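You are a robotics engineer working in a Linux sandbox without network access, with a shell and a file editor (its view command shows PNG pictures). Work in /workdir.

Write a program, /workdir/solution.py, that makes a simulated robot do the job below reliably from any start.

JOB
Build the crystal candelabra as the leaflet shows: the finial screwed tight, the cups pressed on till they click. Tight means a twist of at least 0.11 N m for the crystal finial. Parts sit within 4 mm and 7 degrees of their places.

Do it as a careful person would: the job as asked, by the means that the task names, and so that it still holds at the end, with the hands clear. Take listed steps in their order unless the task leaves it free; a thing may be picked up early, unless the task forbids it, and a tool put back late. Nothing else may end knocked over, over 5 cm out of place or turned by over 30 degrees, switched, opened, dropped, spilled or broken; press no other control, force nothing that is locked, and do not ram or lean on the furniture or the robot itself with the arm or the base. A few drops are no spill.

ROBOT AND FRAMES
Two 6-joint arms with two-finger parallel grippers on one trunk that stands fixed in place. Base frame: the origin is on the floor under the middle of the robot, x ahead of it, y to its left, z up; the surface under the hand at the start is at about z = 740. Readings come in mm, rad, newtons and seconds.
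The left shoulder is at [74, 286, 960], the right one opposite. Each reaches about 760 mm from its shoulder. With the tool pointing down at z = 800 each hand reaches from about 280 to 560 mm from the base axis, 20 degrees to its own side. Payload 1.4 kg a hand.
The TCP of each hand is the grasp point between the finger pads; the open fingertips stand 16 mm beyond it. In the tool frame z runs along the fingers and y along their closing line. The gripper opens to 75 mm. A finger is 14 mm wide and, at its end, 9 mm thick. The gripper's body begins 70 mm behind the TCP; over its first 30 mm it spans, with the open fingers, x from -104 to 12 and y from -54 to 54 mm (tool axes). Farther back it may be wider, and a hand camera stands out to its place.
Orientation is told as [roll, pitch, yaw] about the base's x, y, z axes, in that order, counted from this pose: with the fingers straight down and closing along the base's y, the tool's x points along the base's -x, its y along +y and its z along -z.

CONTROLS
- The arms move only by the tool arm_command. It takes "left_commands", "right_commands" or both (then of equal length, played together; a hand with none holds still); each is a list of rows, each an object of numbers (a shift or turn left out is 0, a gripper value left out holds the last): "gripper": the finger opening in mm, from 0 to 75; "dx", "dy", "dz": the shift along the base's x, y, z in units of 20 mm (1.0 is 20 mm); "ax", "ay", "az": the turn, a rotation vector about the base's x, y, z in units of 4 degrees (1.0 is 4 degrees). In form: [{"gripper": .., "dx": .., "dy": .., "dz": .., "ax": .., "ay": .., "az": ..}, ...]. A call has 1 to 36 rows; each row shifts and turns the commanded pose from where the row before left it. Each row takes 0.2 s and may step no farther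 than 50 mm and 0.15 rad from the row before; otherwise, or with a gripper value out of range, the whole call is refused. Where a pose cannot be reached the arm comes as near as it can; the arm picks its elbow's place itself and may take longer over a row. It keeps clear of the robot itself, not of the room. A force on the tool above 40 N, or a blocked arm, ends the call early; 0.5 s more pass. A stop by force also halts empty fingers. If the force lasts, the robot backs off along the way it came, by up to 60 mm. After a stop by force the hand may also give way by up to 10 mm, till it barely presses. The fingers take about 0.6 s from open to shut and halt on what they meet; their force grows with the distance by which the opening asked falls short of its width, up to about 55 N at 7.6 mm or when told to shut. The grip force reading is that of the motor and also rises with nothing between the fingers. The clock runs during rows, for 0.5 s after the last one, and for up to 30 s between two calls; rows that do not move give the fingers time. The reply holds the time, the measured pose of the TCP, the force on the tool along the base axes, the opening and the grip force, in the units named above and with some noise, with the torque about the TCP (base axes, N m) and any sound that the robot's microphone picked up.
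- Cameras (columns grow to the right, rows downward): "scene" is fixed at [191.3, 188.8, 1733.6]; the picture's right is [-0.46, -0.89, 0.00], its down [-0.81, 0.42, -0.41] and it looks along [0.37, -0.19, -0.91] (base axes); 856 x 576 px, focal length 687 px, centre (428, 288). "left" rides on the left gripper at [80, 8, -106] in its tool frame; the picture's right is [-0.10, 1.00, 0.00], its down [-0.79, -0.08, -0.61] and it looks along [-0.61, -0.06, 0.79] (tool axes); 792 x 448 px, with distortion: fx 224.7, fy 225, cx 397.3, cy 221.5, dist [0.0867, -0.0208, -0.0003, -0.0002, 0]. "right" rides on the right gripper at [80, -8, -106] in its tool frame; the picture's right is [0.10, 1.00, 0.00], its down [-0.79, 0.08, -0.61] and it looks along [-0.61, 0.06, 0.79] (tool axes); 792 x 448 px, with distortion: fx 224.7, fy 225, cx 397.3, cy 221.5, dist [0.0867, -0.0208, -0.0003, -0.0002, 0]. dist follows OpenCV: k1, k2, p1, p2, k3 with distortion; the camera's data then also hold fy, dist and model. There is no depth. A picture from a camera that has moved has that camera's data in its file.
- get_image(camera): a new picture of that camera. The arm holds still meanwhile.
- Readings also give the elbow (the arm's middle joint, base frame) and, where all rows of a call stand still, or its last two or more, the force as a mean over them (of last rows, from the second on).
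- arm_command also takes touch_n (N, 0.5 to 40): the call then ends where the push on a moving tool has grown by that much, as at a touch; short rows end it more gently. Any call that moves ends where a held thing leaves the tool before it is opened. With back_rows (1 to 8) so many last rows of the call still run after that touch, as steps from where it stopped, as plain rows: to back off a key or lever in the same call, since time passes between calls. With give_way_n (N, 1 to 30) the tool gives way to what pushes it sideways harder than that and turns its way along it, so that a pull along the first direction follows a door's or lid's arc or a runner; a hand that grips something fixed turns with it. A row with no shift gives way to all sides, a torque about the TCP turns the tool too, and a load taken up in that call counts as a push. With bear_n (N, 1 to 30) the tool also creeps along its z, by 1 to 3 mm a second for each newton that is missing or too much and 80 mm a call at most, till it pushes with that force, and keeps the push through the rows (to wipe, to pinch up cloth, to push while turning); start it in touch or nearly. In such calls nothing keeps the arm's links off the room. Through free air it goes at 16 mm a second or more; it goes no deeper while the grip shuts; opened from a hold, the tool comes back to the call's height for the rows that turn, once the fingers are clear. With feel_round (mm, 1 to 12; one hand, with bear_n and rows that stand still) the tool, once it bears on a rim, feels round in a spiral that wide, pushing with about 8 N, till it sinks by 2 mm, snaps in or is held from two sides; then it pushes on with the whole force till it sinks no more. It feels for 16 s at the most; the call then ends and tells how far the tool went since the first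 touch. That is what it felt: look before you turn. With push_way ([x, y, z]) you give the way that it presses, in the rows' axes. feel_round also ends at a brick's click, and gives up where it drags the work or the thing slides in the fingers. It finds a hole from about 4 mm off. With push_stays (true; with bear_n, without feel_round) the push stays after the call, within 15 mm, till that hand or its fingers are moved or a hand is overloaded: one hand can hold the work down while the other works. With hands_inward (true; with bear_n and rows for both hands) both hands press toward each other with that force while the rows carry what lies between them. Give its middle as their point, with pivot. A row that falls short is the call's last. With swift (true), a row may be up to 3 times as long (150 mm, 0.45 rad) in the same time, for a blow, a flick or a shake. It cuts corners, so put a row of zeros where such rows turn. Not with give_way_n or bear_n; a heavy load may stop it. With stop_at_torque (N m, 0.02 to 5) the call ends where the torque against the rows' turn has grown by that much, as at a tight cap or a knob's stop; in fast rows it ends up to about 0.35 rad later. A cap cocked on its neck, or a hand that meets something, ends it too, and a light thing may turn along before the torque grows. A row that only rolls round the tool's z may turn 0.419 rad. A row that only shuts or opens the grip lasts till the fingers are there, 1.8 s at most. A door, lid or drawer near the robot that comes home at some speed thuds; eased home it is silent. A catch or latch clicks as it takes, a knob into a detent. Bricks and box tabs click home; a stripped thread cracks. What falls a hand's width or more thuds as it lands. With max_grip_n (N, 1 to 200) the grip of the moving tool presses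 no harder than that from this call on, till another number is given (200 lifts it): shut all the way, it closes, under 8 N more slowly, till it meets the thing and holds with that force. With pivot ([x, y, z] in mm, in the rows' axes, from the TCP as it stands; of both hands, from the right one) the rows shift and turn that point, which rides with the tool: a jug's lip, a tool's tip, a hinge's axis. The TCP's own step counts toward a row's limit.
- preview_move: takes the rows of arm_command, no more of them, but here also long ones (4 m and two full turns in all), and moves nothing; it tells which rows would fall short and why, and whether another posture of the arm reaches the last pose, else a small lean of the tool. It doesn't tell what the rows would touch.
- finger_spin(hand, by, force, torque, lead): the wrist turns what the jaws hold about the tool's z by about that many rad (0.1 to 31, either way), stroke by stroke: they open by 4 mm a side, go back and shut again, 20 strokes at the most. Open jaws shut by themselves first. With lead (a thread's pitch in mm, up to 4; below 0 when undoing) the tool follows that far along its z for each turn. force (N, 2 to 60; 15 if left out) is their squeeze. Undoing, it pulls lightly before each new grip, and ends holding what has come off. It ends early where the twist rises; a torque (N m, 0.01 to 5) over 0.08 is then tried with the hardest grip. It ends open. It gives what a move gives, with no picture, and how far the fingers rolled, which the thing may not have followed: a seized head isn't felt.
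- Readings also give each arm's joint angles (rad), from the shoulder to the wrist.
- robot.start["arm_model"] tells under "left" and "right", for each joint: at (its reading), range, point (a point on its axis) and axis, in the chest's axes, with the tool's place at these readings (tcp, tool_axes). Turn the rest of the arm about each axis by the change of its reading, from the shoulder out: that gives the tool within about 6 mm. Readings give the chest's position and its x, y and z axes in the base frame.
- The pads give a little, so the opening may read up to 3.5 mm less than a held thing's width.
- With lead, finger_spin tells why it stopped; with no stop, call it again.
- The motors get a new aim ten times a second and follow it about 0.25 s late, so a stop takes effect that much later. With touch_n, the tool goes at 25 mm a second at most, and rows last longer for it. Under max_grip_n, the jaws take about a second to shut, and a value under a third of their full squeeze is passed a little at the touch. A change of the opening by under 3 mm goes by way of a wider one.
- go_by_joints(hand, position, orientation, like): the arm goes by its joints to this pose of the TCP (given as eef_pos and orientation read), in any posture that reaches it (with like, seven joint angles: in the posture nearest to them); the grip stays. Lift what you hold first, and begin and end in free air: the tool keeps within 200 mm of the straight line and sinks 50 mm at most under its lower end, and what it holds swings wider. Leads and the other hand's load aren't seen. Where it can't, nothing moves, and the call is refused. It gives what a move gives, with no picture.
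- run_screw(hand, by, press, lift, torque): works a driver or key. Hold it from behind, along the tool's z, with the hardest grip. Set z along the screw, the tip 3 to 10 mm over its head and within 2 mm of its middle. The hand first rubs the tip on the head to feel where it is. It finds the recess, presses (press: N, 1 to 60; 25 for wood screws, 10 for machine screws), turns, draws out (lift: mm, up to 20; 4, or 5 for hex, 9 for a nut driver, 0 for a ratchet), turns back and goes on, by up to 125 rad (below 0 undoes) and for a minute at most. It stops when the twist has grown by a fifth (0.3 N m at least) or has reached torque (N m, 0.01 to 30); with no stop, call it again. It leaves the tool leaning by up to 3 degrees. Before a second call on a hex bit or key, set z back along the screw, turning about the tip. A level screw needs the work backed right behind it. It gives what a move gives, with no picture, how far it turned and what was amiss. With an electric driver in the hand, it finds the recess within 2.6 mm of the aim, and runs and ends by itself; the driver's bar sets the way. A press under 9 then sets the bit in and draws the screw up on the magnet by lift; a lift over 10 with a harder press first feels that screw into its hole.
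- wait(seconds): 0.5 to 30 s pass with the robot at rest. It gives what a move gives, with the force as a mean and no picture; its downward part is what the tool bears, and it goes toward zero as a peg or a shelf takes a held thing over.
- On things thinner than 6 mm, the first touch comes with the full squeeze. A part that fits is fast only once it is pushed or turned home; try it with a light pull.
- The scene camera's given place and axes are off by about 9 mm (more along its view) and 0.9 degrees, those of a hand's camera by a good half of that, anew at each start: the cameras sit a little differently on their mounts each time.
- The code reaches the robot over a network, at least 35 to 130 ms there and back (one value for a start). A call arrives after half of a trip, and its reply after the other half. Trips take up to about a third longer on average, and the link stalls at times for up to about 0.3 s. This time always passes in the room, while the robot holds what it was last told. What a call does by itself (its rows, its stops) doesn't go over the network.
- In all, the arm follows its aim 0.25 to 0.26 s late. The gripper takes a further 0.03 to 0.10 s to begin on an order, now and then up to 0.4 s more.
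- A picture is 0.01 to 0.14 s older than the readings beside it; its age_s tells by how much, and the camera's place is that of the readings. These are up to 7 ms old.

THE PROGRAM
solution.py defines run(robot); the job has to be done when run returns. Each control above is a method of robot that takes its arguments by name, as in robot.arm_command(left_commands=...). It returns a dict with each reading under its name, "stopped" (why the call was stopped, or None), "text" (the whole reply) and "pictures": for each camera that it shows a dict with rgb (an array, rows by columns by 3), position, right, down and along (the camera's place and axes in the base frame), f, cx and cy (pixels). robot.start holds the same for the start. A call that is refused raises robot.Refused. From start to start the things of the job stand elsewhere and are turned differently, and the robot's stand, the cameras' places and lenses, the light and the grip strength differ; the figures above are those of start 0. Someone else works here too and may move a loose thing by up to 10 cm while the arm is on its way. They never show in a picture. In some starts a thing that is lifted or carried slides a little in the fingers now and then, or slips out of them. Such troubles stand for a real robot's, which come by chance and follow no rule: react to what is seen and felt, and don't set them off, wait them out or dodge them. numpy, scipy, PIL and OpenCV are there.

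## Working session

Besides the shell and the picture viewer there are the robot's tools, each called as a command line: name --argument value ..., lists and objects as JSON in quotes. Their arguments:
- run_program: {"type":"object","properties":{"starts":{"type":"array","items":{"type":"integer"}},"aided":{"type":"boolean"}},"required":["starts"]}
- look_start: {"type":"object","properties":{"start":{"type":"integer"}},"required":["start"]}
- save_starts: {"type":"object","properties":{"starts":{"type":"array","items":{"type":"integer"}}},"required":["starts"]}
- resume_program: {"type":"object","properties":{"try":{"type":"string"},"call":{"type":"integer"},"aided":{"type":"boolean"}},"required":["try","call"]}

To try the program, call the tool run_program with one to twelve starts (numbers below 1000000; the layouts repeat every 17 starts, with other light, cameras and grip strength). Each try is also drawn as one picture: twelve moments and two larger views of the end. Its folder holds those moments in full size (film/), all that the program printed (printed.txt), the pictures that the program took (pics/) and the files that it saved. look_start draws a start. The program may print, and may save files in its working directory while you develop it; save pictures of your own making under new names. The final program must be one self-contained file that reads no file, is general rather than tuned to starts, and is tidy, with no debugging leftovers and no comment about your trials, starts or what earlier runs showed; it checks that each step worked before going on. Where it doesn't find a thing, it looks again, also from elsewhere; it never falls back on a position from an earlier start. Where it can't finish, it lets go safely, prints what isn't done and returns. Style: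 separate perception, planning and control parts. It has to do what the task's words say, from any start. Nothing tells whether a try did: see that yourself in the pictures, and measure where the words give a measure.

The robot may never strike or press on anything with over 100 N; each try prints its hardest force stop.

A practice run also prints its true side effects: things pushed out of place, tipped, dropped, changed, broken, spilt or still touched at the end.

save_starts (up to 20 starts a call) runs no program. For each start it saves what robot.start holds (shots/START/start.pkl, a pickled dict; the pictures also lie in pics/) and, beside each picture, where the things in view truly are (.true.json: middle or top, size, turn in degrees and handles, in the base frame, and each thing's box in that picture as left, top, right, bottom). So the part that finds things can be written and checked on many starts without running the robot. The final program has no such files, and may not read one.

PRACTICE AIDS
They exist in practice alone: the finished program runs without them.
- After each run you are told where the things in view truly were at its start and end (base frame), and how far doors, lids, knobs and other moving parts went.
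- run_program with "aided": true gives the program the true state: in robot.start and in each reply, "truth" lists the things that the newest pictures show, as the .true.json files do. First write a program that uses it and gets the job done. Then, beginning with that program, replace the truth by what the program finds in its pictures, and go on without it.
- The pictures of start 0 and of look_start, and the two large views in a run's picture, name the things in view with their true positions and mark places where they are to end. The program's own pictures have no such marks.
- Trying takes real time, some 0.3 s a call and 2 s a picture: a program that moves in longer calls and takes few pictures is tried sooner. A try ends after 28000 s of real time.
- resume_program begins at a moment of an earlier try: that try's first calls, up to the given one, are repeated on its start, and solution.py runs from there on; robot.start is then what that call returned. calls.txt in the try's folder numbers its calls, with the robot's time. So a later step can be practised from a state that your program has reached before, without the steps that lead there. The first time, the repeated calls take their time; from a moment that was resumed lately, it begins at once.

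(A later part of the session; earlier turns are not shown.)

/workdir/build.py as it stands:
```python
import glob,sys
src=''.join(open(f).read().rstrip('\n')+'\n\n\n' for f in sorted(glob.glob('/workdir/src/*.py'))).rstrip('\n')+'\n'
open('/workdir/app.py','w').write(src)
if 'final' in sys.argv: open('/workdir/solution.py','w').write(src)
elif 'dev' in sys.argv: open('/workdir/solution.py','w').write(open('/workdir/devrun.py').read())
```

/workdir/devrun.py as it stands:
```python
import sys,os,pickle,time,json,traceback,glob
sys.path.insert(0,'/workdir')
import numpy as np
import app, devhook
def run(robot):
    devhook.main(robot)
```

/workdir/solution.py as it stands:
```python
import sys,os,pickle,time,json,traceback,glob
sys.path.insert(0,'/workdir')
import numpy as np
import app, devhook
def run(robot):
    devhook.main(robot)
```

```bash
cd /workdir; python3 build.py final; cp solution.py /tmp/solution_041.py; cp -r src /tmp/src_041; wc solution.py; grep -n "import\|open(" solution.py
```

```text
  2612  14779 123224 solution.py
8:import itertools
10:import cv2
11:import numpy as np
12:from scipy.spatial import ConvexHull
13:from scipy.spatial.transform import Rotation
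```

run_program --starts '[6000,6001,6002,6003,6004,6005,6006,6007,6008,6009,6010,6011]' --aided false

```text
start 6000: the program ran to its end; ended at 1105 s after 684 calls; force stops 0; side effects: none; picture: runs/041_start6000/film.png
truly, at the start (base frame, mm): candelabra foot middle [487.0, -19.0, 838.0], turned -91.0 degrees; crystal ball bead middle [386.0, 283.0, 765.0], turned -91.0 degrees; rhinestone spacer middle [385.0, 208.0, 754.0], turned -91.0 degrees; pink barrel bead middle [384.0, 138.0, 770.0], turned -91.0 degrees; candelabra crown middle [535.0, 215.0, 770.0], turned -46.0 degrees; pink crystal drop middle [524.0, -164.0, 797.0], turned -91.0 degrees; white taper candle middle [599.0, -166.0, 811.0], turned -91.0 degrees; pink crystal drop middle [523.0, -219.0, 797.0], turned -91.0 degrees; white taper candle middle [598.0, -221.0, 811.0], turned -91.0 degrees; pink crystal drop middle [523.0, -274.0, 797.0], turned -91.0 degrees; white taper candle middle [598.0, -276.0, 811.0], turned -91.0 degrees; pink crystal drop middle [522.0, -329.0, 797.0], turned -91.0 degrees; white taper candle middle [597.0, -331.0, 811.0], turned -91.0 degrees; crystal finial middle [371.0, -242.0, 767.0], turned 179.0 degrees; candle cup middle [444.0, -163.0, 764.0], turned 179.0 degrees; candle cup middle [443.0, -218.0, 764.0], turned 179.0 degrees
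truly, at the end (base frame, mm): candelabra foot middle [486.0, -21.0, 838.0], turned -95.0 degrees; crystal ball bead middle [487.0, -21.0, 799.0], turned -115.0 degrees; rhinestone spacer middle [486.0, -21.0, 822.0], turned -92.0 degrees; pink barrel bead middle [486.0, -21.0, 851.0], turned -105.0 degrees; candelabra crown middle [487.0, -21.0, 894.0], turned -93.0 degrees; pink crystal drop middle [535.0, 20.0, 883.0], turned -108.0 degrees; white taper candle middle [492.0, 64.0, 966.0], turned -63.0 degrees; pink crystal drop middle [530.0, -66.0, 883.0], turned -37.0 degrees; white taper candle middle [572.0, -25.0, 966.0], turned -59.0 degrees; pink crystal drop middle [446.0, 26.0, 883.0], turned -64.0 degrees; white taper candle middle [482.0, -106.0, 966.0], turned -32.0 degrees; pink crystal drop middle [442.0, -61.0, 883.0], turned -66.0 degrees; white taper candle middle [402.0, -16.0, 966.0], turned -60.0 degrees; crystal finial middle [486.0, -21.0, 936.0], turned 165.0 degrees; candle cup middle [572.0, -26.0, 915.0], turned 152.0 degrees; candle cup middle [492.0, 64.0, 915.0], turned 160.0 degrees
The candelabra is built.

start 6001: the program ran to its end; ended at 1093 s after 681 calls; force stops 0; side effects: none; picture: runs/041_start6001/film.png
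truly, at the start (base frame, mm): candelabra foot middle [495.0, -5.0, 838.0], turned -90.0 degrees; crystal ball bead middle [390.0, 295.0, 765.0], turned -90.0 degrees; rhinestone spacer middle [390.0, 220.0, 754.0], turned -90.0 degrees; pink barrel bead middle [390.0, 150.0, 770.0], turned -90.0 degrees; candelabra crown middle [540.0, 230.0, 770.0], turned -45.0 degrees; pink crystal drop middle [535.0, -150.0, 797.0], turned -90.0 degrees; white taper candle middle [610.0, -150.0, 811.0], turned -90.0 degrees; pink crystal drop middle [535.0, -205.0, 797.0], turned -90.0 degrees; white taper candle middle [610.0, -205.0, 811.0], turned -90.0 degrees; pink crystal drop middle [535.0, -260.0, 797.0], turned -90.0 degrees; white taper candle middle [610.0, -260.0, 811.0], turned -90.0 degrees; pink crystal drop middle [535.0, -315.0, 797.0], turned -90.0 degrees; white taper candle middle [610.0, -315.0, 811.0], turned -90.0 degrees; crystal finial middle [383.0, -230.0, 767.0], turned 180.0 degrees; candle cup middle [455.0, -150.0, 764.0], turned 180.0 degrees; candle cup middle [455.0, -205.0, 764.0], turned 180.0 degrees
truly, at the end (base frame, mm): candelabra foot middle [495.0, -5.0, 838.0], turned -93.0 degrees; crystal ball bead middle [495.0, -5.0, 799.0], turned -115.0 degrees; rhinestone spacer middle [495.0, -5.0, 822.0], turned -90.0 degrees; pink barrel bead middle [496.0, -5.0, 851.0], turned -104.0 degrees; candelabra crown middle [496.0, -5.0, 894.0], turned -92.0 degrees; pink crystal drop middle [542.0, 38.0, 883.0], turned -107.0 degrees; white taper candle middle [581.0, -8.0, 966.0], turned -87.0 degrees; pink crystal drop middle [540.0, -50.0, 883.0], turned -48.0 degrees; white taper candle middle [498.0, 80.0, 966.0], turned -34.0 degrees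; pink crystal drop middle [454.0, 40.0, 883.0], turned -53.0 degrees; white taper candle middle [493.0, -90.0, 966.0], turned -31.0 degrees; pink crystal drop middle [453.0, -46.0, 883.0], turned -65.0 degrees; white taper candle middle [411.0, -3.0, 966.0], turned -60.0 degrees; crystal finial middle [495.0, -5.0, 936.0], turned 156.0 degrees; candle cup middle [581.0, -8.0, 915.0], turned 141.0 degrees; candle cup middle [493.0, -90.0, 915.0], turned 157.0 degrees
The candelabra is built.

start 6002: the program ran to its end; ended at 1053 s after 676 calls; force stops 0; side effects: none; picture: runs/041_start6002/film.png
truly, at the start (base frame, mm): candelabra foot middle [495.0, -5.0, 838.0], turned -90.0 degrees; crystal ball bead middle [390.0, 295.0, 765.0], turned -90.0 degrees; rhinestone spacer middle [390.0, 220.0, 754.0], turned -90.0 degrees; pink barrel bead middle [390.0, 150.0, 770.0], turned -90.0 degrees; candelabra crown middle [540.0, 230.0, 770.0], turned -45.0 degrees; pink crystal drop middle [535.0, -150.0, 797.0], turned -90.0 degrees; white taper candle middle [610.0, -150.0, 811.0], turned -90.0 degrees; pink crystal drop middle [535.0, -205.0, 797.0], turned -90.0 degrees; white taper candle middle [610.0, -205.0, 811.0], turned -90.0 degrees; pink crystal drop middle [535.0, -260.0, 797.0], turned -90.0 degrees; white taper candle middle [610.0, -260.0, 811.0], turned -90.0 degrees; pink crystal drop middle [535.0, -315.0, 797.0], turned -90.0 degrees; white taper candle middle [610.0, -315.0, 811.0], turned -90.0 degrees; crystal finial middle [383.0, -230.0, 767.0], turned 180.0 degrees; candle cup middle [455.0, -150.0, 764.0], turned 180.0 degrees; candle cup middle [455.0, -205.0, 764.0], turned 180.0 degrees
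truly, at the end (base frame, mm): candelabra foot middle [493.0, -4.0, 838.0], turned -97.0 degrees; crystal ball bead middle [492.0, -4.0, 799.0], turned -118.0 degrees; rhinestone spacer middle [493.0, -4.0, 822.0], turned -118.0 degrees; pink barrel bead middle [493.0, -5.0, 851.0], turned -108.0 degrees; candelabra crown middle [493.0, -4.0, 894.0], turned -95.0 degrees; pink crystal drop middle [541.0, 37.0, 883.0], turned -106.0 degrees; white taper candle middle [578.0, -12.0, 966.0], turned -62.0 degrees; pink crystal drop middle [533.0, -51.0, 883.0], turned -36.0 degrees; white taper candle middle [501.0, 80.0, 966.0], turned -34.0 degrees; pink crystal drop middle [454.0, 44.0, 883.0], turned -64.0 degrees; white taper candle middle [485.0, -89.0, 966.0], turned -18.0 degrees; pink crystal drop middle [446.0, -42.0, 883.0], turned -87.0 degrees; white taper candle middle [408.0, 4.0, 966.0], turned -46.0 degrees; crystal finial middle [493.0, -4.0, 936.0], turned 143.0 degrees; candle cup middle [578.0, -12.0, 915.0], turned 117.0 degrees; candle cup middle [501.0, 80.0, 915.0], turned 164.0 degrees
The candelabra is built.

start 6003: the program ran to its end; ended at 1106 s after 691 calls; force stops 0; side effects: none; picture: runs/041_start6003/film.png
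truly, at the start (base frame, mm): candelabra foot middle [490.0, -17.0, 838.0], turned -89.0 degrees; crystal ball bead middle [382.0, 282.0, 765.0], turned -89.0 degrees; rhinestone spacer middle [383.0, 207.0, 754.0], turned -89.0 degrees; pink barrel bead middle [384.0, 137.0, 770.0], turned -89.0 degrees; candelabra crown middle [533.0, 218.0, 770.0], turned -44.0 degrees; pink crystal drop middle [531.0, -162.0, 797.0], turned -89.0 degrees; white taper candle middle [606.0, -161.0, 811.0], turned -89.0 degrees; pink crystal drop middle [532.0, -217.0, 797.0], turned -89.0 degrees; white taper candle middle [607.0, -216.0, 811.0], turned -89.0 degrees; pink crystal drop middle [532.0, -272.0, 797.0], turned -89.0 degrees; white taper candle middle [607.0, -271.0, 811.0], turned -89.0 degrees; pink crystal drop middle [533.0, -327.0, 797.0], turned -89.0 degrees; white taper candle middle [608.0, -326.0, 811.0], turned -89.0 degrees; crystal finial middle [380.0, -243.0, 767.0], turned -179.0 degrees; candle cup middle [451.0, -163.0, 764.0], turned -179.0 degrees; candle cup middle [452.0, -218.0, 764.0], turned -179.0 degrees
truly, at the end (base frame, mm): candelabra foot middle [489.0, -17.0, 838.0], turned -94.0 degrees; crystal ball bead middle [489.0, -17.0, 799.0], turned -116.0 degrees; rhinestone spacer middle [490.0, -17.0, 822.0], turned -94.0 degrees; pink barrel bead middle [489.0, -18.0, 851.0], turned -105.0 degrees; candelabra crown middle [490.0, -17.0, 894.0], turned -92.0 degrees; pink crystal drop middle [535.0, 26.0, 883.0], turned -106.0 degrees; white taper candle middle [575.0, -21.0, 966.0], turned -87.0 degrees; pink crystal drop middle [532.0, -63.0, 883.0], turned -36.0 degrees; white taper candle middle [493.0, 67.0, 966.0], turned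 -34.0 degrees; pink crystal drop middle [447.0, 28.0, 883.0], turned -64.0 degrees; white taper candle middle [486.0, -102.0, 966.0], turned -56.0 degrees; pink crystal drop middle [446.0, -58.0, 883.0], turned -64.0 degrees; white taper candle middle [405.0, -14.0, 966.0], turned -47.0 degrees; crystal finial middle [489.0, -17.0, 936.0], turned 156.0 degrees; candle cup middle [574.0, -21.0, 915.0], turned 131.0 degrees; candle cup middle [493.0, 67.0, 915.0], turned 137.0 degrees
The candelabra is built.

start 6004: the program ran to its end; ended at 1345 s after 662 calls; force stops 0; side effects: none; picture: runs/041_start6004/film.png
truly, at the start (base frame, mm): candelabra foot middle [495.0, -5.0, 838.0], turned -90.0 degrees; crystal ball bead middle [390.0, 295.0, 765.0], turned -90.0 degrees; rhinestone spacer middle [390.0, 220.0, 754.0], turned -90.0 degrees; pink barrel bead middle [390.0, 150.0, 770.0], turned -90.0 degrees; candelabra crown middle [540.0, 230.0, 770.0], turned -45.0 degrees; pink crystal drop middle [535.0, -150.0, 797.0], turned -90.0 degrees; white taper candle middle [610.0, -150.0, 811.0], turned -90.0 degrees; pink crystal drop middle [535.0, -205.0, 797.0], turned -90.0 degrees; white taper candle middle [610.0, -205.0, 811.0], turned -90.0 degrees; pink crystal drop middle [535.0, -260.0, 797.0], turned -90.0 degrees; white taper candle middle [610.0, -260.0, 811.0], turned -90.0 degrees; pink crystal drop middle [535.0, -315.0, 797.0], turned -90.0 degrees; white taper candle middle [610.0, -315.0, 811.0], turned -90.0 degrees; crystal finial middle [383.0, -230.0, 767.0], turned 180.0 degrees; candle cup middle [455.0, -150.0, 764.0], turned 180.0 degrees; candle cup middle [455.0, -205.0, 764.0], turned 180.0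 degrees
truly, at the end (base frame, mm): candelabra foot middle [494.0, -4.0, 838.0], turned -94.0 degrees; crystal ball bead middle [494.0, -3.0, 799.0], turned -115.0 degrees; rhinestone spacer middle [494.0, -3.0, 822.0], turned -90.0 degrees; pink barrel bead middle [495.0, -4.0, 851.0], turned -104.0 degrees; candelabra crown middle [495.0, -4.0, 894.0], turned -92.0 degrees; pink crystal drop middle [539.0, 37.0, 883.0], turned -108.0 degrees; white taper candle middle [620.0, -152.0, 811.0], turned -91.0 degrees; pink crystal drop middle [537.0, -49.0, 883.0], turned -36.0 degrees; white taper candle middle [617.0, -207.0, 811.0], turned -93.0 degrees; pink crystal drop middle [451.0, 40.0, 883.0], turned -52.0 degrees; white taper candle middle [614.0, -262.0, 811.0], turned -93.0 degrees; pink crystal drop middle [448.0, -46.0, 883.0], turned -65.0 degrees; white taper candle middle [612.0, -317.0, 811.0], turned -93.0 degrees; crystal finial middle [494.0, -4.0, 936.0], turned 157.0 degrees; candle cup middle [594.0, -70.0, 763.0], turned -85.0 degrees; candle cup middle [580.0, -7.0, 915.0], turned 126.0 degrees
A step did not work: the candle cup has been moved.
A step did not work: no hand can take the candle cup.
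A step did not work: the fingers closed to 0.0 mm on the candle cup.
A step did not work: no hand can take the candle cup.
A step did not work: no hand can take the candle cup.
A step did not work: no hand can take the candle cup.
A step did not work: no hand can take the candle cup.
A step did not work: no hand can take the candle cup.
A step did not work: no hand can take the candle cup.
A step did not work: no hand can take the candle cup.
Stopping: too many steps did not work.
Not done: candle cup, white taper candle, white taper candle, white taper candle, white taper candle.

start 6005: the program ran to its end; ended at 1095 s after 722 calls; force stops 0; side effects: none; picture: runs/041_start6005/film.png
truly, at the start (base frame, mm): candelabra foot middle [494.0, -3.0, 838.0], turned -89.0 degrees; crystal ball bead middle [383.0, 295.0, 765.0], turned -89.0 degrees; rhinestone spacer middle [385.0, 220.0, 754.0], turned -89.0 degrees; pink barrel bead middle [386.0, 150.0, 770.0], turned -89.0 degrees; candelabra crown middle [535.0, 233.0, 770.0], turned -44.0 degrees; pink crystal drop middle [536.0, -147.0, 797.0], turned -89.0 degrees; white taper candle middle [611.0, -146.0, 811.0], turned -89.0 degrees; pink crystal drop middle [537.0, -202.0, 797.0], turned -89.0 degrees; white taper candle middle [612.0, -201.0, 811.0], turned -89.0 degrees; pink crystal drop middle [538.0, -257.0, 797.0], turned -89.0 degrees; white taper candle middle [613.0, -256.0, 811.0], turned -89.0 degrees; pink crystal drop middle [539.0, -312.0, 797.0], turned -89.0 degrees; white taper candle middle [614.0, -311.0, 811.0], turned -89.0 degrees; crystal finial middle [386.0, -230.0, 767.0], turned -179.0 degrees; candle cup middle [456.0, -149.0, 764.0], turned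 -179.0 degrees; candle cup middle [457.0, -204.0, 764.0], turned -179.0 degrees
truly, at the end (base frame, mm): candelabra foot middle [493.0, -3.0, 838.0], turned -92.0 degrees; crystal ball bead middle [492.0, -3.0, 799.0], turned -115.0 degrees; rhinestone spacer middle [493.0, -3.0, 822.0], turned -130.0 degrees; pink barrel bead middle [493.0, -4.0, 851.0], turned -105.0 degrees; candelabra crown middle [493.0, -3.0, 894.0], turned -91.0 degrees; pink crystal drop middle [536.0, 40.0, 883.0], turned -106.0 degrees; white taper candle middle [578.0, -5.0, 966.0], turned -39.0 degrees; pink crystal drop middle [537.0, -47.0, 883.0], turned -96.0 degrees; white taper candle middle [494.0, 81.0, 966.0], turned -34.0 degrees; pink crystal drop middle [451.0, 41.0, 883.0], turned -64.0 degrees; white taper candle middle [492.0, -88.0, 966.0], turned -30.0 degrees; pink crystal drop middle [448.0, -46.0, 883.0], turned -53.0 degrees; white taper candle middle [408.0, -2.0, 966.0], turned -47.0 degrees; crystal finial middle [493.0, -3.0, 936.0], turned 153.0 degrees; candle cup middle [578.0, -5.0, 915.0], turned 154.0 degrees; candle cup middle [495.0, 82.0, 915.0], turned 136.0 degrees
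A step did not work: the rhinestone spacer has been moved.
A step did not work: the rhinestone spacer has been moved.
The candelabra is built.

start 6006: the program ran to its end; ended at 1060 s after 681 calls; force stops 0; side effects: none; picture: runs/041_start6006/film.png
truly, at the start (base frame, mm): candelabra foot middle [495.0, -5.0, 838.0], turned -90.0 degrees; crystal ball bead middle [390.0, 295.0, 765.0], turned -90.0 degrees; rhinestone spacer middle [390.0, 220.0, 754.0], turned -90.0 degrees; pink barrel bead middle [390.0, 150.0, 770.0], turned -90.0 degrees; candelabra crown middle [540.0, 230.0, 770.0], turned -45.0 degrees; pink crystal drop middle [535.0, -150.0, 797.0], turned -90.0 degrees; white taper candle middle [610.0, -150.0, 811.0], turned -90.0 degrees; pink crystal drop middle [535.0, -205.0, 797.0], turned -90.0 degrees; white taper candle middle [610.0, -205.0, 811.0], turned -90.0 degrees; pink crystal drop middle [535.0, -260.0, 797.0], turned -90.0 degrees; white taper candle middle [610.0, -260.0, 811.0], turned -90.0 degrees; pink crystal drop middle [535.0, -315.0, 797.0], turned -90.0 degrees; white taper candle middle [610.0, -315.0, 811.0], turned -90.0 degrees; crystal finial middle [383.0, -230.0, 767.0], turned 180.0 degrees; candle cup middle [455.0, -150.0, 764.0], turned 180.0 degrees; candle cup middle [455.0, -205.0, 764.0], turned 180.0 degrees
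truly, at the end (base frame, mm): candelabra foot middle [494.0, -5.0, 838.0], turned -94.0 degrees; crystal ball bead middle [494.0, -5.0, 799.0], turned -115.0 degrees; rhinestone spacer middle [494.0, -5.0, 822.0], turned -90.0 degrees; pink barrel bead middle [494.0, -5.0, 851.0], turned -104.0 degrees; candelabra crown middle [494.0, -5.0, 894.0], turned -92.0 degrees; pink crystal drop middle [538.0, 37.0, 883.0], turned -106.0 degrees; white taper candle middle [497.0, 80.0, 966.0], turned -75.0 degrees; pink crystal drop middle [537.0, -50.0, 883.0], turned -37.0 degrees; white taper candle middle [579.0, -8.0, 966.0], turned -58.0 degrees; pink crystal drop middle [451.0, 40.0, 883.0], turned -53.0 degrees; white taper candle middle [491.0, -90.0, 966.0], turned -31.0 degrees; pink crystal drop middle [449.0, -47.0, 883.0], turned -66.0 degrees; white taper candle middle [409.0, -2.0, 966.0], turned -59.0 degrees; crystal finial middle [494.0, -5.0, 936.0], turned 156.0 degrees; candle cup middle [579.0, -8.0, 915.0], turned 118.0 degrees; candle cup middle [497.0, 80.0, 915.0], turned 173.0 degrees
The candelabra is built.

start 6007: the program ran to its end; ended at 1051 s after 680 calls; force stops 0; side effects: none; picture: runs/041_start6007/film.png
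truly, at the start (base frame, mm): candelabra foot middle [495.0, -5.0, 838.0], turned -90.0 degrees; crystal ball bead middle [390.0, 295.0, 765.0], turned -90.0 degrees; rhinestone spacer middle [390.0, 220.0, 754.0], turned -90.0 degrees; pink barrel bead middle [390.0, 150.0, 770.0], turned -90.0 degrees; candelabra crown middle [540.0, 230.0, 770.0], turned -45.0 degrees; pink crystal drop middle [535.0, -150.0, 797.0], turned -90.0 degrees; white taper candle middle [610.0, -150.0, 811.0], turned -90.0 degrees; pink crystal drop middle [535.0, -205.0, 797.0], turned -90.0 degrees; white taper candle middle [610.0, -205.0, 811.0], turned -90.0 degrees; pink crystal drop middle [535.0, -260.0, 797.0], turned -90.0 degrees; white taper candle middle [610.0, -260.0, 811.0], turned -90.0 degrees; pink crystal drop middle [535.0, -315.0, 797.0], turned -90.0 degrees; white taper candle middle [610.0, -315.0, 811.0], turned -90.0 degrees; crystal finial middle [383.0, -230.0, 767.0], turned 180.0 degrees; candle cup middle [455.0, -150.0, 764.0], turned 180.0 degrees; candle cup middle [455.0, -205.0, 764.0], turned 180.0 degrees
truly, at the end (base frame, mm): candelabra foot middle [494.0, -7.0, 838.0], turned -94.0 degrees; crystal ball bead middle [494.0, -8.0, 799.0], turned -115.0 degrees; rhinestone spacer middle [494.0, -7.0, 822.0], turned -85.0 degrees; pink barrel bead middle [494.0, -7.0, 851.0], turned -58.0 degrees; candelabra crown middle [494.0, -8.0, 894.0], turned -92.0 degrees; pink crystal drop middle [541.0, 34.0, 883.0], turned -108.0 degrees; white taper candle middle [498.0, 77.0, 966.0], turned -76.0 degrees; pink crystal drop middle [538.0, -53.0, 883.0], turned -37.0 degrees; white taper candle middle [579.0, -11.0, 966.0], turned -58.0 degrees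; pink crystal drop middle [453.0, 37.0, 883.0], turned -65.0 degrees; white taper candle middle [490.0, -93.0, 966.0], turned -31.0 degrees; pink crystal drop middle [450.0, -49.0, 883.0], turned -66.0 degrees; white taper candle middle [409.0, -4.0, 966.0], turned -60.0 degrees; crystal finial middle [494.0, -7.0, 936.0], turned 159.0 degrees; candle cup middle [579.0, -11.0, 915.0], turned 117.0 degrees; candle cup middle [498.0, 77.0, 915.0], turned 136.0 degrees
The candelabra is built.

start 6008: the program ran to its end; ended at 1117 s after 720 calls; force stops 0; side effects: none; picture: runs/041_start6008/film.png
truly, at the start (base frame, mm): candelabra foot middle [495.0, -5.0, 838.0], turned -90.0 degrees; crystal ball bead middle [390.0, 295.0, 765.0], turned -90.0 degrees; rhinestone spacer middle [390.0, 220.0, 754.0], turned -90.0 degrees; pink barrel bead middle [390.0, 150.0, 770.0], turned -90.0 degrees; candelabra crown middle [540.0, 230.0, 770.0], turned -45.0 degrees; pink crystal drop middle [535.0, -150.0, 797.0], turned -90.0 degrees; white taper candle middle [610.0, -150.0, 811.0], turned -90.0 degrees; pink crystal drop middle [535.0, -205.0, 797.0], turned -90.0 degrees; white taper candle middle [610.0, -205.0, 811.0], turned -90.0 degrees; pink crystal drop middle [535.0, -260.0, 797.0], turned -90.0 degrees; white taper candle middle [610.0, -260.0, 811.0], turned -90.0 degrees; pink crystal drop middle [535.0, -315.0, 797.0], turned -90.0 degrees; white taper candle middle [610.0, -315.0, 811.0], turned -90.0 degrees; crystal finial middle [383.0, -230.0, 767.0], turned 180.0 degrees; candle cup middle [455.0, -150.0, 764.0], turned 180.0 degrees; candle cup middle [455.0, -205.0, 764.0], turned 180.0 degrees
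truly, at the end (base frame, mm): candelabra foot middle [493.0, -6.0, 838.0], turned -94.0 degrees; crystal ball bead middle [493.0, -6.0, 799.0], turned -115.0 degrees; rhinestone spacer middle [493.0, -6.0, 822.0], turned -115.0 degrees; pink barrel bead middle [493.0, -7.0, 851.0], turned -105.0 degrees; candelabra crown middle [494.0, -6.0, 894.0], turned -92.0 degrees; pink crystal drop middle [539.0, 37.0, 883.0], turned -107.0 degrees; white taper candle middle [497.0, 79.0, 966.0], turned -75.0 degrees; pink crystal drop middle [535.0, -51.0, 883.0], turned -48.0 degrees; white taper candle middle [578.0, -10.0, 966.0], turned -58.0 degrees; pink crystal drop middle [452.0, 40.0, 883.0], turned -65.0 degrees; white taper candle middle [490.0, -91.0, 966.0], turned -43.0 degrees; pink crystal drop middle [448.0, -47.0, 883.0], turned -66.0 degrees; white taper candle middle [409.0, -3.0, 966.0], turned -47.0 degrees; crystal finial middle [493.0, -6.0, 936.0], turned 154.0 degrees; candle cup middle [579.0, -10.0, 915.0], turned 141.0 degrees; candle cup middle [497.0, 79.0, 915.0], turned 136.0 degrees
The candelabra is built.

start 6009: the program ran to its end; ended at 1085 s after 681 calls; force stops 0; side effects: none; picture: runs/041_start6009/film.png
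truly, at the start (base frame, mm): candelabra foot middle [495.0, -5.0, 838.0], turned -90.0 degrees; crystal ball bead middle [390.0, 295.0, 765.0], turned -90.0 degrees; rhinestone spacer middle [390.0, 220.0, 754.0], turned -90.0 degrees; pink barrel bead middle [390.0, 150.0, 770.0], turned -90.0 degrees; candelabra crown middle [540.0, 230.0, 770.0], turned -45.0 degrees; pink crystal drop middle [535.0, -150.0, 797.0], turned -90.0 degrees; white taper candle middle [610.0, -150.0, 811.0], turned -90.0 degrees; pink crystal drop middle [535.0, -205.0, 797.0], turned -90.0 degrees; white taper candle middle [610.0, -205.0, 811.0], turned -90.0 degrees; pink crystal drop middle [535.0, -260.0, 797.0], turned -90.0 degrees; white taper candle middle [610.0, -260.0, 811.0], turned -90.0 degrees; pink crystal drop middle [535.0, -315.0, 797.0], turned -90.0 degrees; white taper candle middle [610.0, -315.0, 811.0], turned -90.0 degrees; crystal finial middle [383.0, -230.0, 767.0], turned 180.0 degrees; candle cup middle [455.0, -150.0, 764.0], turned 180.0 degrees; candle cup middle [455.0, -205.0, 764.0], turned 180.0 degrees
truly, at the end (base frame, mm): candelabra foot middle [493.0, -7.0, 838.0], turned -94.0 degrees; crystal ball bead middle [494.0, -7.0, 799.0], turned -127.0 degrees; rhinestone spacer middle [493.0, -7.0, 822.0], turned -91.0 degrees; pink barrel bead middle [494.0, -7.0, 851.0], turned -105.0 degrees; candelabra crown middle [494.0, -7.0, 894.0], turned -92.0 degrees; pink crystal drop middle [538.0, 36.0, 883.0], turned -106.0 degrees; white taper candle middle [497.0, 78.0, 966.0], turned -62.0 degrees; pink crystal drop middle [536.0, -53.0, 883.0], turned -35.0 degrees; white taper candle middle [579.0, -10.0, 966.0], turned -70.0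 degrees; pink crystal drop middle [450.0, 37.0, 883.0], turned -63.0 degrees; white taper candle middle [491.0, -92.0, 966.0], turned -44.0 degrees; pink crystal drop middle [449.0, -49.0, 883.0], turned -65.0 degrees; white taper candle middle [409.0, -4.0, 966.0], turned -59.0 degrees; crystal finial middle [493.0, -7.0, 936.0], turned 156.0 degrees; candle cup middle [579.0, -10.0, 915.0], turned -153.0 degrees; candle cup middle [497.0, 78.0, 915.0], turned 172.0 degrees
A step did not work: the candle cup has been moved.
A step did not work: the candle cup has been moved.
The candelabra is built.

start 6010: the program ran to its end; ended at 1076 s after 677 calls; force stops 0; side effects: none; picture: runs/041_start6010/film.png
truly, at the start (base frame, mm): candelabra foot middle [491.0, -18.0, 838.0], turned -90.0 degrees; crystal ball bead middle [385.0, 282.0, 765.0], turned -90.0 degrees; rhinestone spacer middle [385.0, 207.0, 754.0], turned -90.0 degrees; pink barrel bead middle [385.0, 137.0, 770.0], turned -90.0 degrees; candelabra crown middle [535.0, 217.0, 770.0], turned -45.0 degrees; pink crystal drop middle [531.0, -163.0, 797.0], turned -90.0 degrees; white taper candle middle [606.0, -163.0, 811.0], turned -90.0 degrees; pink crystal drop middle [531.0, -218.0, 797.0], turned -90.0 degrees; white taper candle middle [606.0, -218.0, 811.0], turned -90.0 degrees; pink crystal drop middle [532.0, -273.0, 797.0], turned -90.0 degrees; white taper candle middle [607.0, -273.0, 811.0], turned -90.0 degrees; pink crystal drop middle [532.0, -328.0, 797.0], turned -90.0 degrees; white taper candle middle [607.0, -328.0, 811.0], turned -90.0 degrees; crystal finial middle [379.0, -243.0, 767.0], turned -180.0 degrees; candle cup middle [451.0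, -163.0, 764.0], turned -180.0 degrees; candle cup middle [451.0, -218.0, 764.0], turned -180.0 degrees
truly, at the end (base frame, mm): candelabra foot middle [490.0, -17.0, 838.0], turned -93.0 degrees; crystal ball bead middle [491.0, -18.0, 799.0], turned -115.0 degrees; rhinestone spacer middle [491.0, -18.0, 822.0], turned -85.0 degrees; pink barrel bead middle [491.0, -17.0, 851.0], turned -104.0 degrees; candelabra crown middle [491.0, -18.0, 894.0], turned -93.0 degrees; pink crystal drop middle [536.0, 25.0, 883.0], turned -106.0 degrees; white taper candle middle [576.0, -21.0, 966.0], turned -87.0 degrees; pink crystal drop middle [534.0, -64.0, 883.0], turned -48.0 degrees; white taper candle middle [495.0, 67.0, 966.0], turned -34.0 degrees; pink crystal drop middle [449.0, 27.0, 883.0], turned -52.0 degrees; white taper candle middle [487.0, -102.0, 966.0], turned -32.0 degrees; pink crystal drop middle [447.0, -58.0, 883.0], turned -65.0 degrees; white taper candle middle [406.0, -14.0, 966.0], turned -59.0 degrees; crystal finial middle [490.0, -17.0, 936.0], turned 156.0 degrees; candle cup middle [576.0, -21.0, 915.0], turned 118.0 degrees; candle cup middle [495.0, 67.0, 915.0], turned 138.0 degrees
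The candelabra is built.

start 6011: the program ran to its end; ended at 1099 s after 699 calls; force stops 0; side effects: none; picture: runs/041_start6011/film.png
truly, at the start (base frame, mm): candelabra foot middle [490.0, -21.0, 838.0], turned -91.0 degrees; crystal ball bead middle [392.0, 281.0, 765.0], turned -91.0 degrees; rhinestone spacer middle [390.0, 206.0, 754.0], turned -91.0 degrees; pink barrel bead middle [388.0, 136.0, 770.0], turned -91.0 degrees; candelabra crown middle [540.0, 213.0, 770.0], turned -46.0 degrees; pink crystal drop middle [526.0, -167.0, 797.0], turned -91.0 degrees; white taper candle middle [601.0, -169.0, 811.0], turned -91.0 degrees; pink crystal drop middle [525.0, -222.0, 797.0], turned -91.0 degrees; white taper candle middle [600.0, -224.0, 811.0], turned -91.0 degrees; pink crystal drop middle [524.0, -277.0, 797.0], turned -91.0 degrees; white taper candle middle [599.0, -279.0, 811.0], turned -91.0 degrees; pink crystal drop middle [522.0, -332.0, 797.0], turned -91.0 degrees; white taper candle middle [597.0, -334.0, 811.0], turned -91.0 degrees; crystal finial middle [372.0, -243.0, 767.0], turned 179.0 degrees; candle cup middle [446.0, -165.0, 764.0], turned 179.0 degrees; candle cup middle [445.0, -220.0, 764.0], turned 179.0 degrees
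truly, at the end (base frame, mm): candelabra foot middle [489.0, -20.0, 838.0], turned -95.0 degrees; crystal ball bead middle [489.0, -19.0, 799.0], turned -115.0 degrees; rhinestone spacer middle [489.0, -20.0, 822.0], turned -91.0 degrees; pink barrel bead middle [490.0, -20.0, 851.0], turned -105.0 degrees; candelabra crown middle [490.0, -20.0, 894.0], turned -93.0 degrees; pink crystal drop middle [531.0, -65.0, 883.0], turned -90.0 degrees; white taper candle middle [485.0, -105.0, 966.0], turned -78.0 degrees; pink crystal drop middle [536.0, 21.0, 883.0], turned -52.0 degrees; white taper candle middle [575.0, -25.0, 966.0], turned -58.0 degrees; pink crystal drop middle [445.0, -60.0, 883.0], turned -47.0 degrees; white taper candle middle [494.0, 64.0, 966.0], turned -13.0 degrees; pink crystal drop middle [450.0, 27.0, 883.0], turned -80.0 degrees; white taper candle middle [405.0, -16.0, 966.0], turned -59.0 degrees; crystal finial middle [489.0, -20.0, 936.0], turned 167.0 degrees; candle cup middle [574.0, -25.0, 915.0], turned 153.0 degrees; candle cup middle [485.0, -105.0, 915.0], turned 156.0 degrees
The candelabra is built.
```

```bash
cd /workdir; ls runs/041_start6004 runs/041_start6004/film; ls runs/041_start6004/pics | wc -l; wc -l runs/041_start6004/calls.txt; head -5 runs/041_start6004/calls.txt | cut -c1-300
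```

```text
runs/041_start6004:
calls.txt
film
film.png
pics
printed.txt
solution.py

runs/041_start6004/film:
00_0s.png
01_66s.png
02_103s.png
03_144s.png
04_205s.png
05_291s.png
06_408s.png
07_565s.png
08_783s.png
09_965s.png
10_1150s.png
11_1345s.png
404
662 runs/041_start6004/calls.txt
1 3.3 s arm_command
2 5.6 s arm_command
3 5.7 s get_image
4 7.7 s arm_command
5 7.8 s get_image
```

View /workdir/runs/041_start6004/film.png

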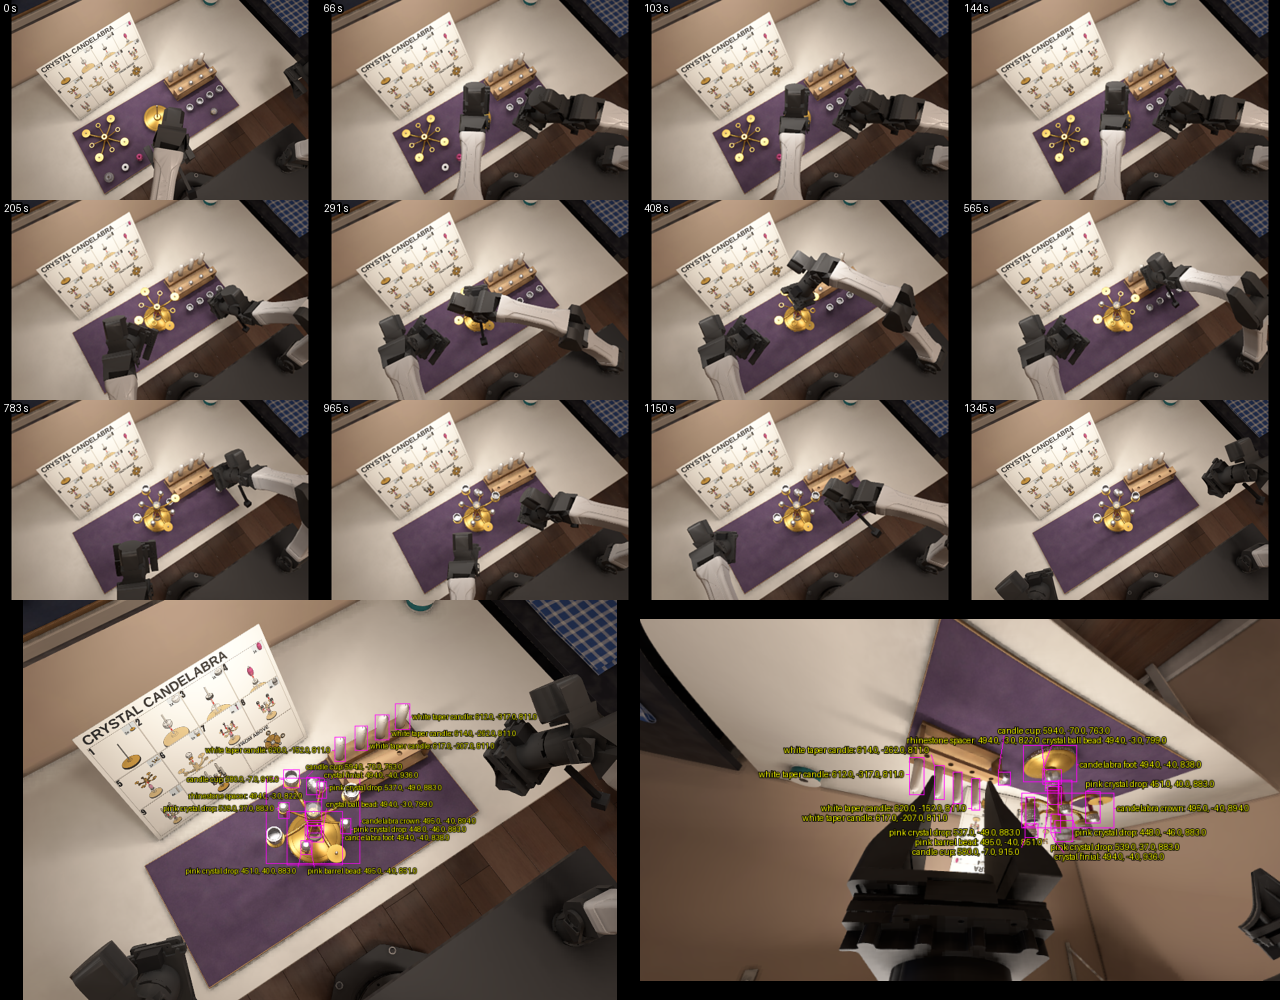

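```bash
cd /workdir; ls runs/041_start6004/pics | grep png | tr '\n' ' '; echo; grep -n get_image runs/041_start6004/calls.txt | awk '{print $1":"$2}' | cut -d: -f2,3 | tr '\n' ' '; cat runs/041_start6004/pics/$(ls runs/041_start6004/pics | grep json | head -5 | tail -1)
```

```text
000_left.png 000_right.png 000_scene.png 004_left.png 006_left.png 010_right.png 012_right.png 015_left.png 022_left.png 026_left.png 027_right.png 030_left.png 031_right.png 045_left.png 046_right.png 050_left.png 056_left.png 059_left.png 060_right.png 063_left.png 064_right.png 081_left.png 082_right.png 085_left.png 091_left.png 093_left.png 094_right.png 098_left.png 099_right.png 114_left.png 115_right.png 117_left.png 123_left.png 126_left.png 127_right.png 131_left.png 132_right.png 144_left.png 145_right.png 149_right.png 154_right.png 158_left.png 159_right.png 163_left.png 164_right.png 233_left.png 235_left.png 237_left.png 239_left.png 241_left.png 243_left.png 249_left.png 251_left.png 253_left.png 255_left.png 257_left.png 259_left.png 265_left.png 267_left.png 269_left.png 271_left.png 273_left.png 275_left.png 281_left.png 283_left.png 285_left.png 287_left.png 289_left.png 291_left.png 297_left.png 299_left.png 301_left.png 303_left.png 305_left.png 307_left.png 313_left.png 315_left.png 317_left.png 319_left.png 321_left.png 325_left.png 327_left.png 329_left.png 331_left.png 333_left.png 336_left.png 338_left.png 340_left.png 343_left.png 344_right.png 347_right.png 352_right.png 355_left.png 356_right.png 361_left.png 362_right.png 374_left.png 375_right.png 377_right.png 383_right.png 386_left.png 387_right.png 392_left.png 393_right.png 408_left.png 409_right.png 411_right.png 417_right.png 420_left.png 421_right.png 427_left.png 428_right.png 438_left.png 439_right.png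 441_right.png 447_right.png 451_left.png 452_right.png 456_left.png 457_right.png 466_left.png 467_right.png 469_right.png 472_right.png 478_right.png 482_left.png 483_right.png 487_left.png 488_right.png 504_left.png 505_right.png 508_right.png 514_right.png 517_left.png 518_right.png 523_left.png 524_right.png 534_left.png 535_right.png 538_right.png 543_right.png 546_left.png 547_right.png 550_left.png 551_right.png 564_left.png 565_right.png 570_left.png 572_left.png 574_left.png 577_right.png 579_right.png 581_right.png 584_right.png 592_left.png 594_left.png 596_left.png 599_right.png 601_right.png 603_right.png 608_left.png 610_left.png 613_right.png 615_right.png 619_left.png 623_left.png 625_left.png 628_right.png 630_right.png 632_right.png 636_left.png 638_left.png 640_left.png 644_right.png 646_right.png 648_right.png 652_left.png 654_left.png 657_right.png 659_right.png 662_left.png 665_left.png 667_left.png 669_right.png 671_right.png 673_right.png 677_left.png 679_left.png 681_left.png 685_right.png 687_right.png 689_right.png 691_left.png 693_left.png 695_right.png 697_right.png 702_left.png 705_left.png 707_left.png 710_right.png 712_right.png 714_right.png 
3:5.7 5:7.8 8:11.9 10:14.0 12:44.9 18:53.3 21:61.3 22:61.4 25:64.3 26:64.5 37:79.1 38:79.2 41:85.3 46:92.3 48:98.0 49:98.2 52:101.2 53:101.4 67:118.6 68:118.7 70:122.4 75:129.2 77:134.3 78:134.5 81:137.4 82:137.6 95:154.6 96:154.7 98:159.9 103:167.0 105:172.5 106:172.6 110:176.4 111:176.6 122:189.9 123:190.1 126:195.0 131:201.9 134:209.7 135:209.8 139:214.2 140:214.3 199:366.4 201:368.9 203:371.4 205:373.8 207:376.0 209:378.4 214:388.6 216:391.1 218:393.6 220:396.6 222:399.3 224:401.9 229:411.5 231:413.7 233:416.2 235:418.5 237:421.1 239:423.7 244:434.0 246:436.4 248:438.8 250:441.7 252:443.9 254:446.7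 259:456.5 261:458.7 263:460.9 265:463.4 267:465.7 269:467.9 274:478.3 276:480.6 278:483.1 280:486.5 282:489.4 286:496.0 288:497.5 290:498.9 292:500.3 294:502.3 296:504.1 298:505.9 300:507.9 303:511.9 304:512.0 307:521.2 312:529.2 314:536.8 315:536.9 320:541.6 321:541.8 333:556.1 334:556.3 336:562.2 341:570.5 344:579.0 345:579.1 350:584.5 351:584.6 365:601.4 366:601.6 368:607.2 374:616.3 377:624.5 378:624.7 383:629.7 384:629.9 394:642.0 395:642.2 397:647.4 403:656.8 406:663.9 407:664.0 411:667.8 412:667.9 421:679.5 422:679.7 424:684.2 427:689.4 433:697.0 436:706.9 437:707.0 441:712.0 442:712.1 458:729.5 459:729.7 461:738.1 467:746.2 470:757.4 471:757.5 476:762.6 477:762.8 487:774.5 488:774.6 490:783.1 495:789.7 498:797.1 499:797.2 502:800.5 503:800.7 516:814.7 517:814.8 521:845.3 523:848.6 525:851.9 528:856.5 530:860.0 532:863.2 534:897.6 542:910.9 544:914.8 546:918.1 549:922.5 551:927.4 553:934.0 557:968.3 559:970.7 562:974.7 564:977.1 568:1011.4 571:1018.5 573:1021.4 576:1024.9 578:1028.2 580:1031.0 584:1065.8 586:1068.1 588:1071.6 591:1076.0 593:1078.4 595:1082.1 599:1116.4 601:1118.8 604:1122.8 606:1125.2 608:1149.6 611:1156.3 613:1159.1 615:1162.1 617:1165.4 619:1168.2 623:1203.0 625:1205.4 627:1208.7 630:1213.4 632:1215.7 634:1219.0 636:1247.0 638:1249.4 640:1252.2 642:1254.6 646:1289.0 649:1295.7 651:1298.6 654:1302.2 656:1305.4 658:1308.6 {"position": [258.7, 119.4, 1038.5], "right": [0.1844, 0.9826, 0.0201], "down": [0.5209, -0.115, 0.8458], "along": [0.8335, -0.1455, -0.533], "f": 224.7, "cx": 397.3, "cy": 221.5, "fy": 225.0, "dist": [0.0867, -0.0208, -0.0003, -0.0002, 0], "model": "radial", "age_s": 0.026}
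```

```bash
cd /workdir; python3 - <<'E'
import cv2, numpy as np
names=['441_right','447_right','467_right','469_right','472_right','581_right','584_right','599_right']
ims=[]
for n in names:
    im=cv2.imread(f'runs/041_start6004/pics/{n}.png'); cv2.putText(im,n,(5,20),0,0.7,(0,255,255),2); ims.append(im)
rows=[np.hstack(ims[i:i+2]) for i in range(0,8,2)]
cv2.imwrite('tmp/a6004.png',np.vstack(rows))
E
```

```text
(no output)
```

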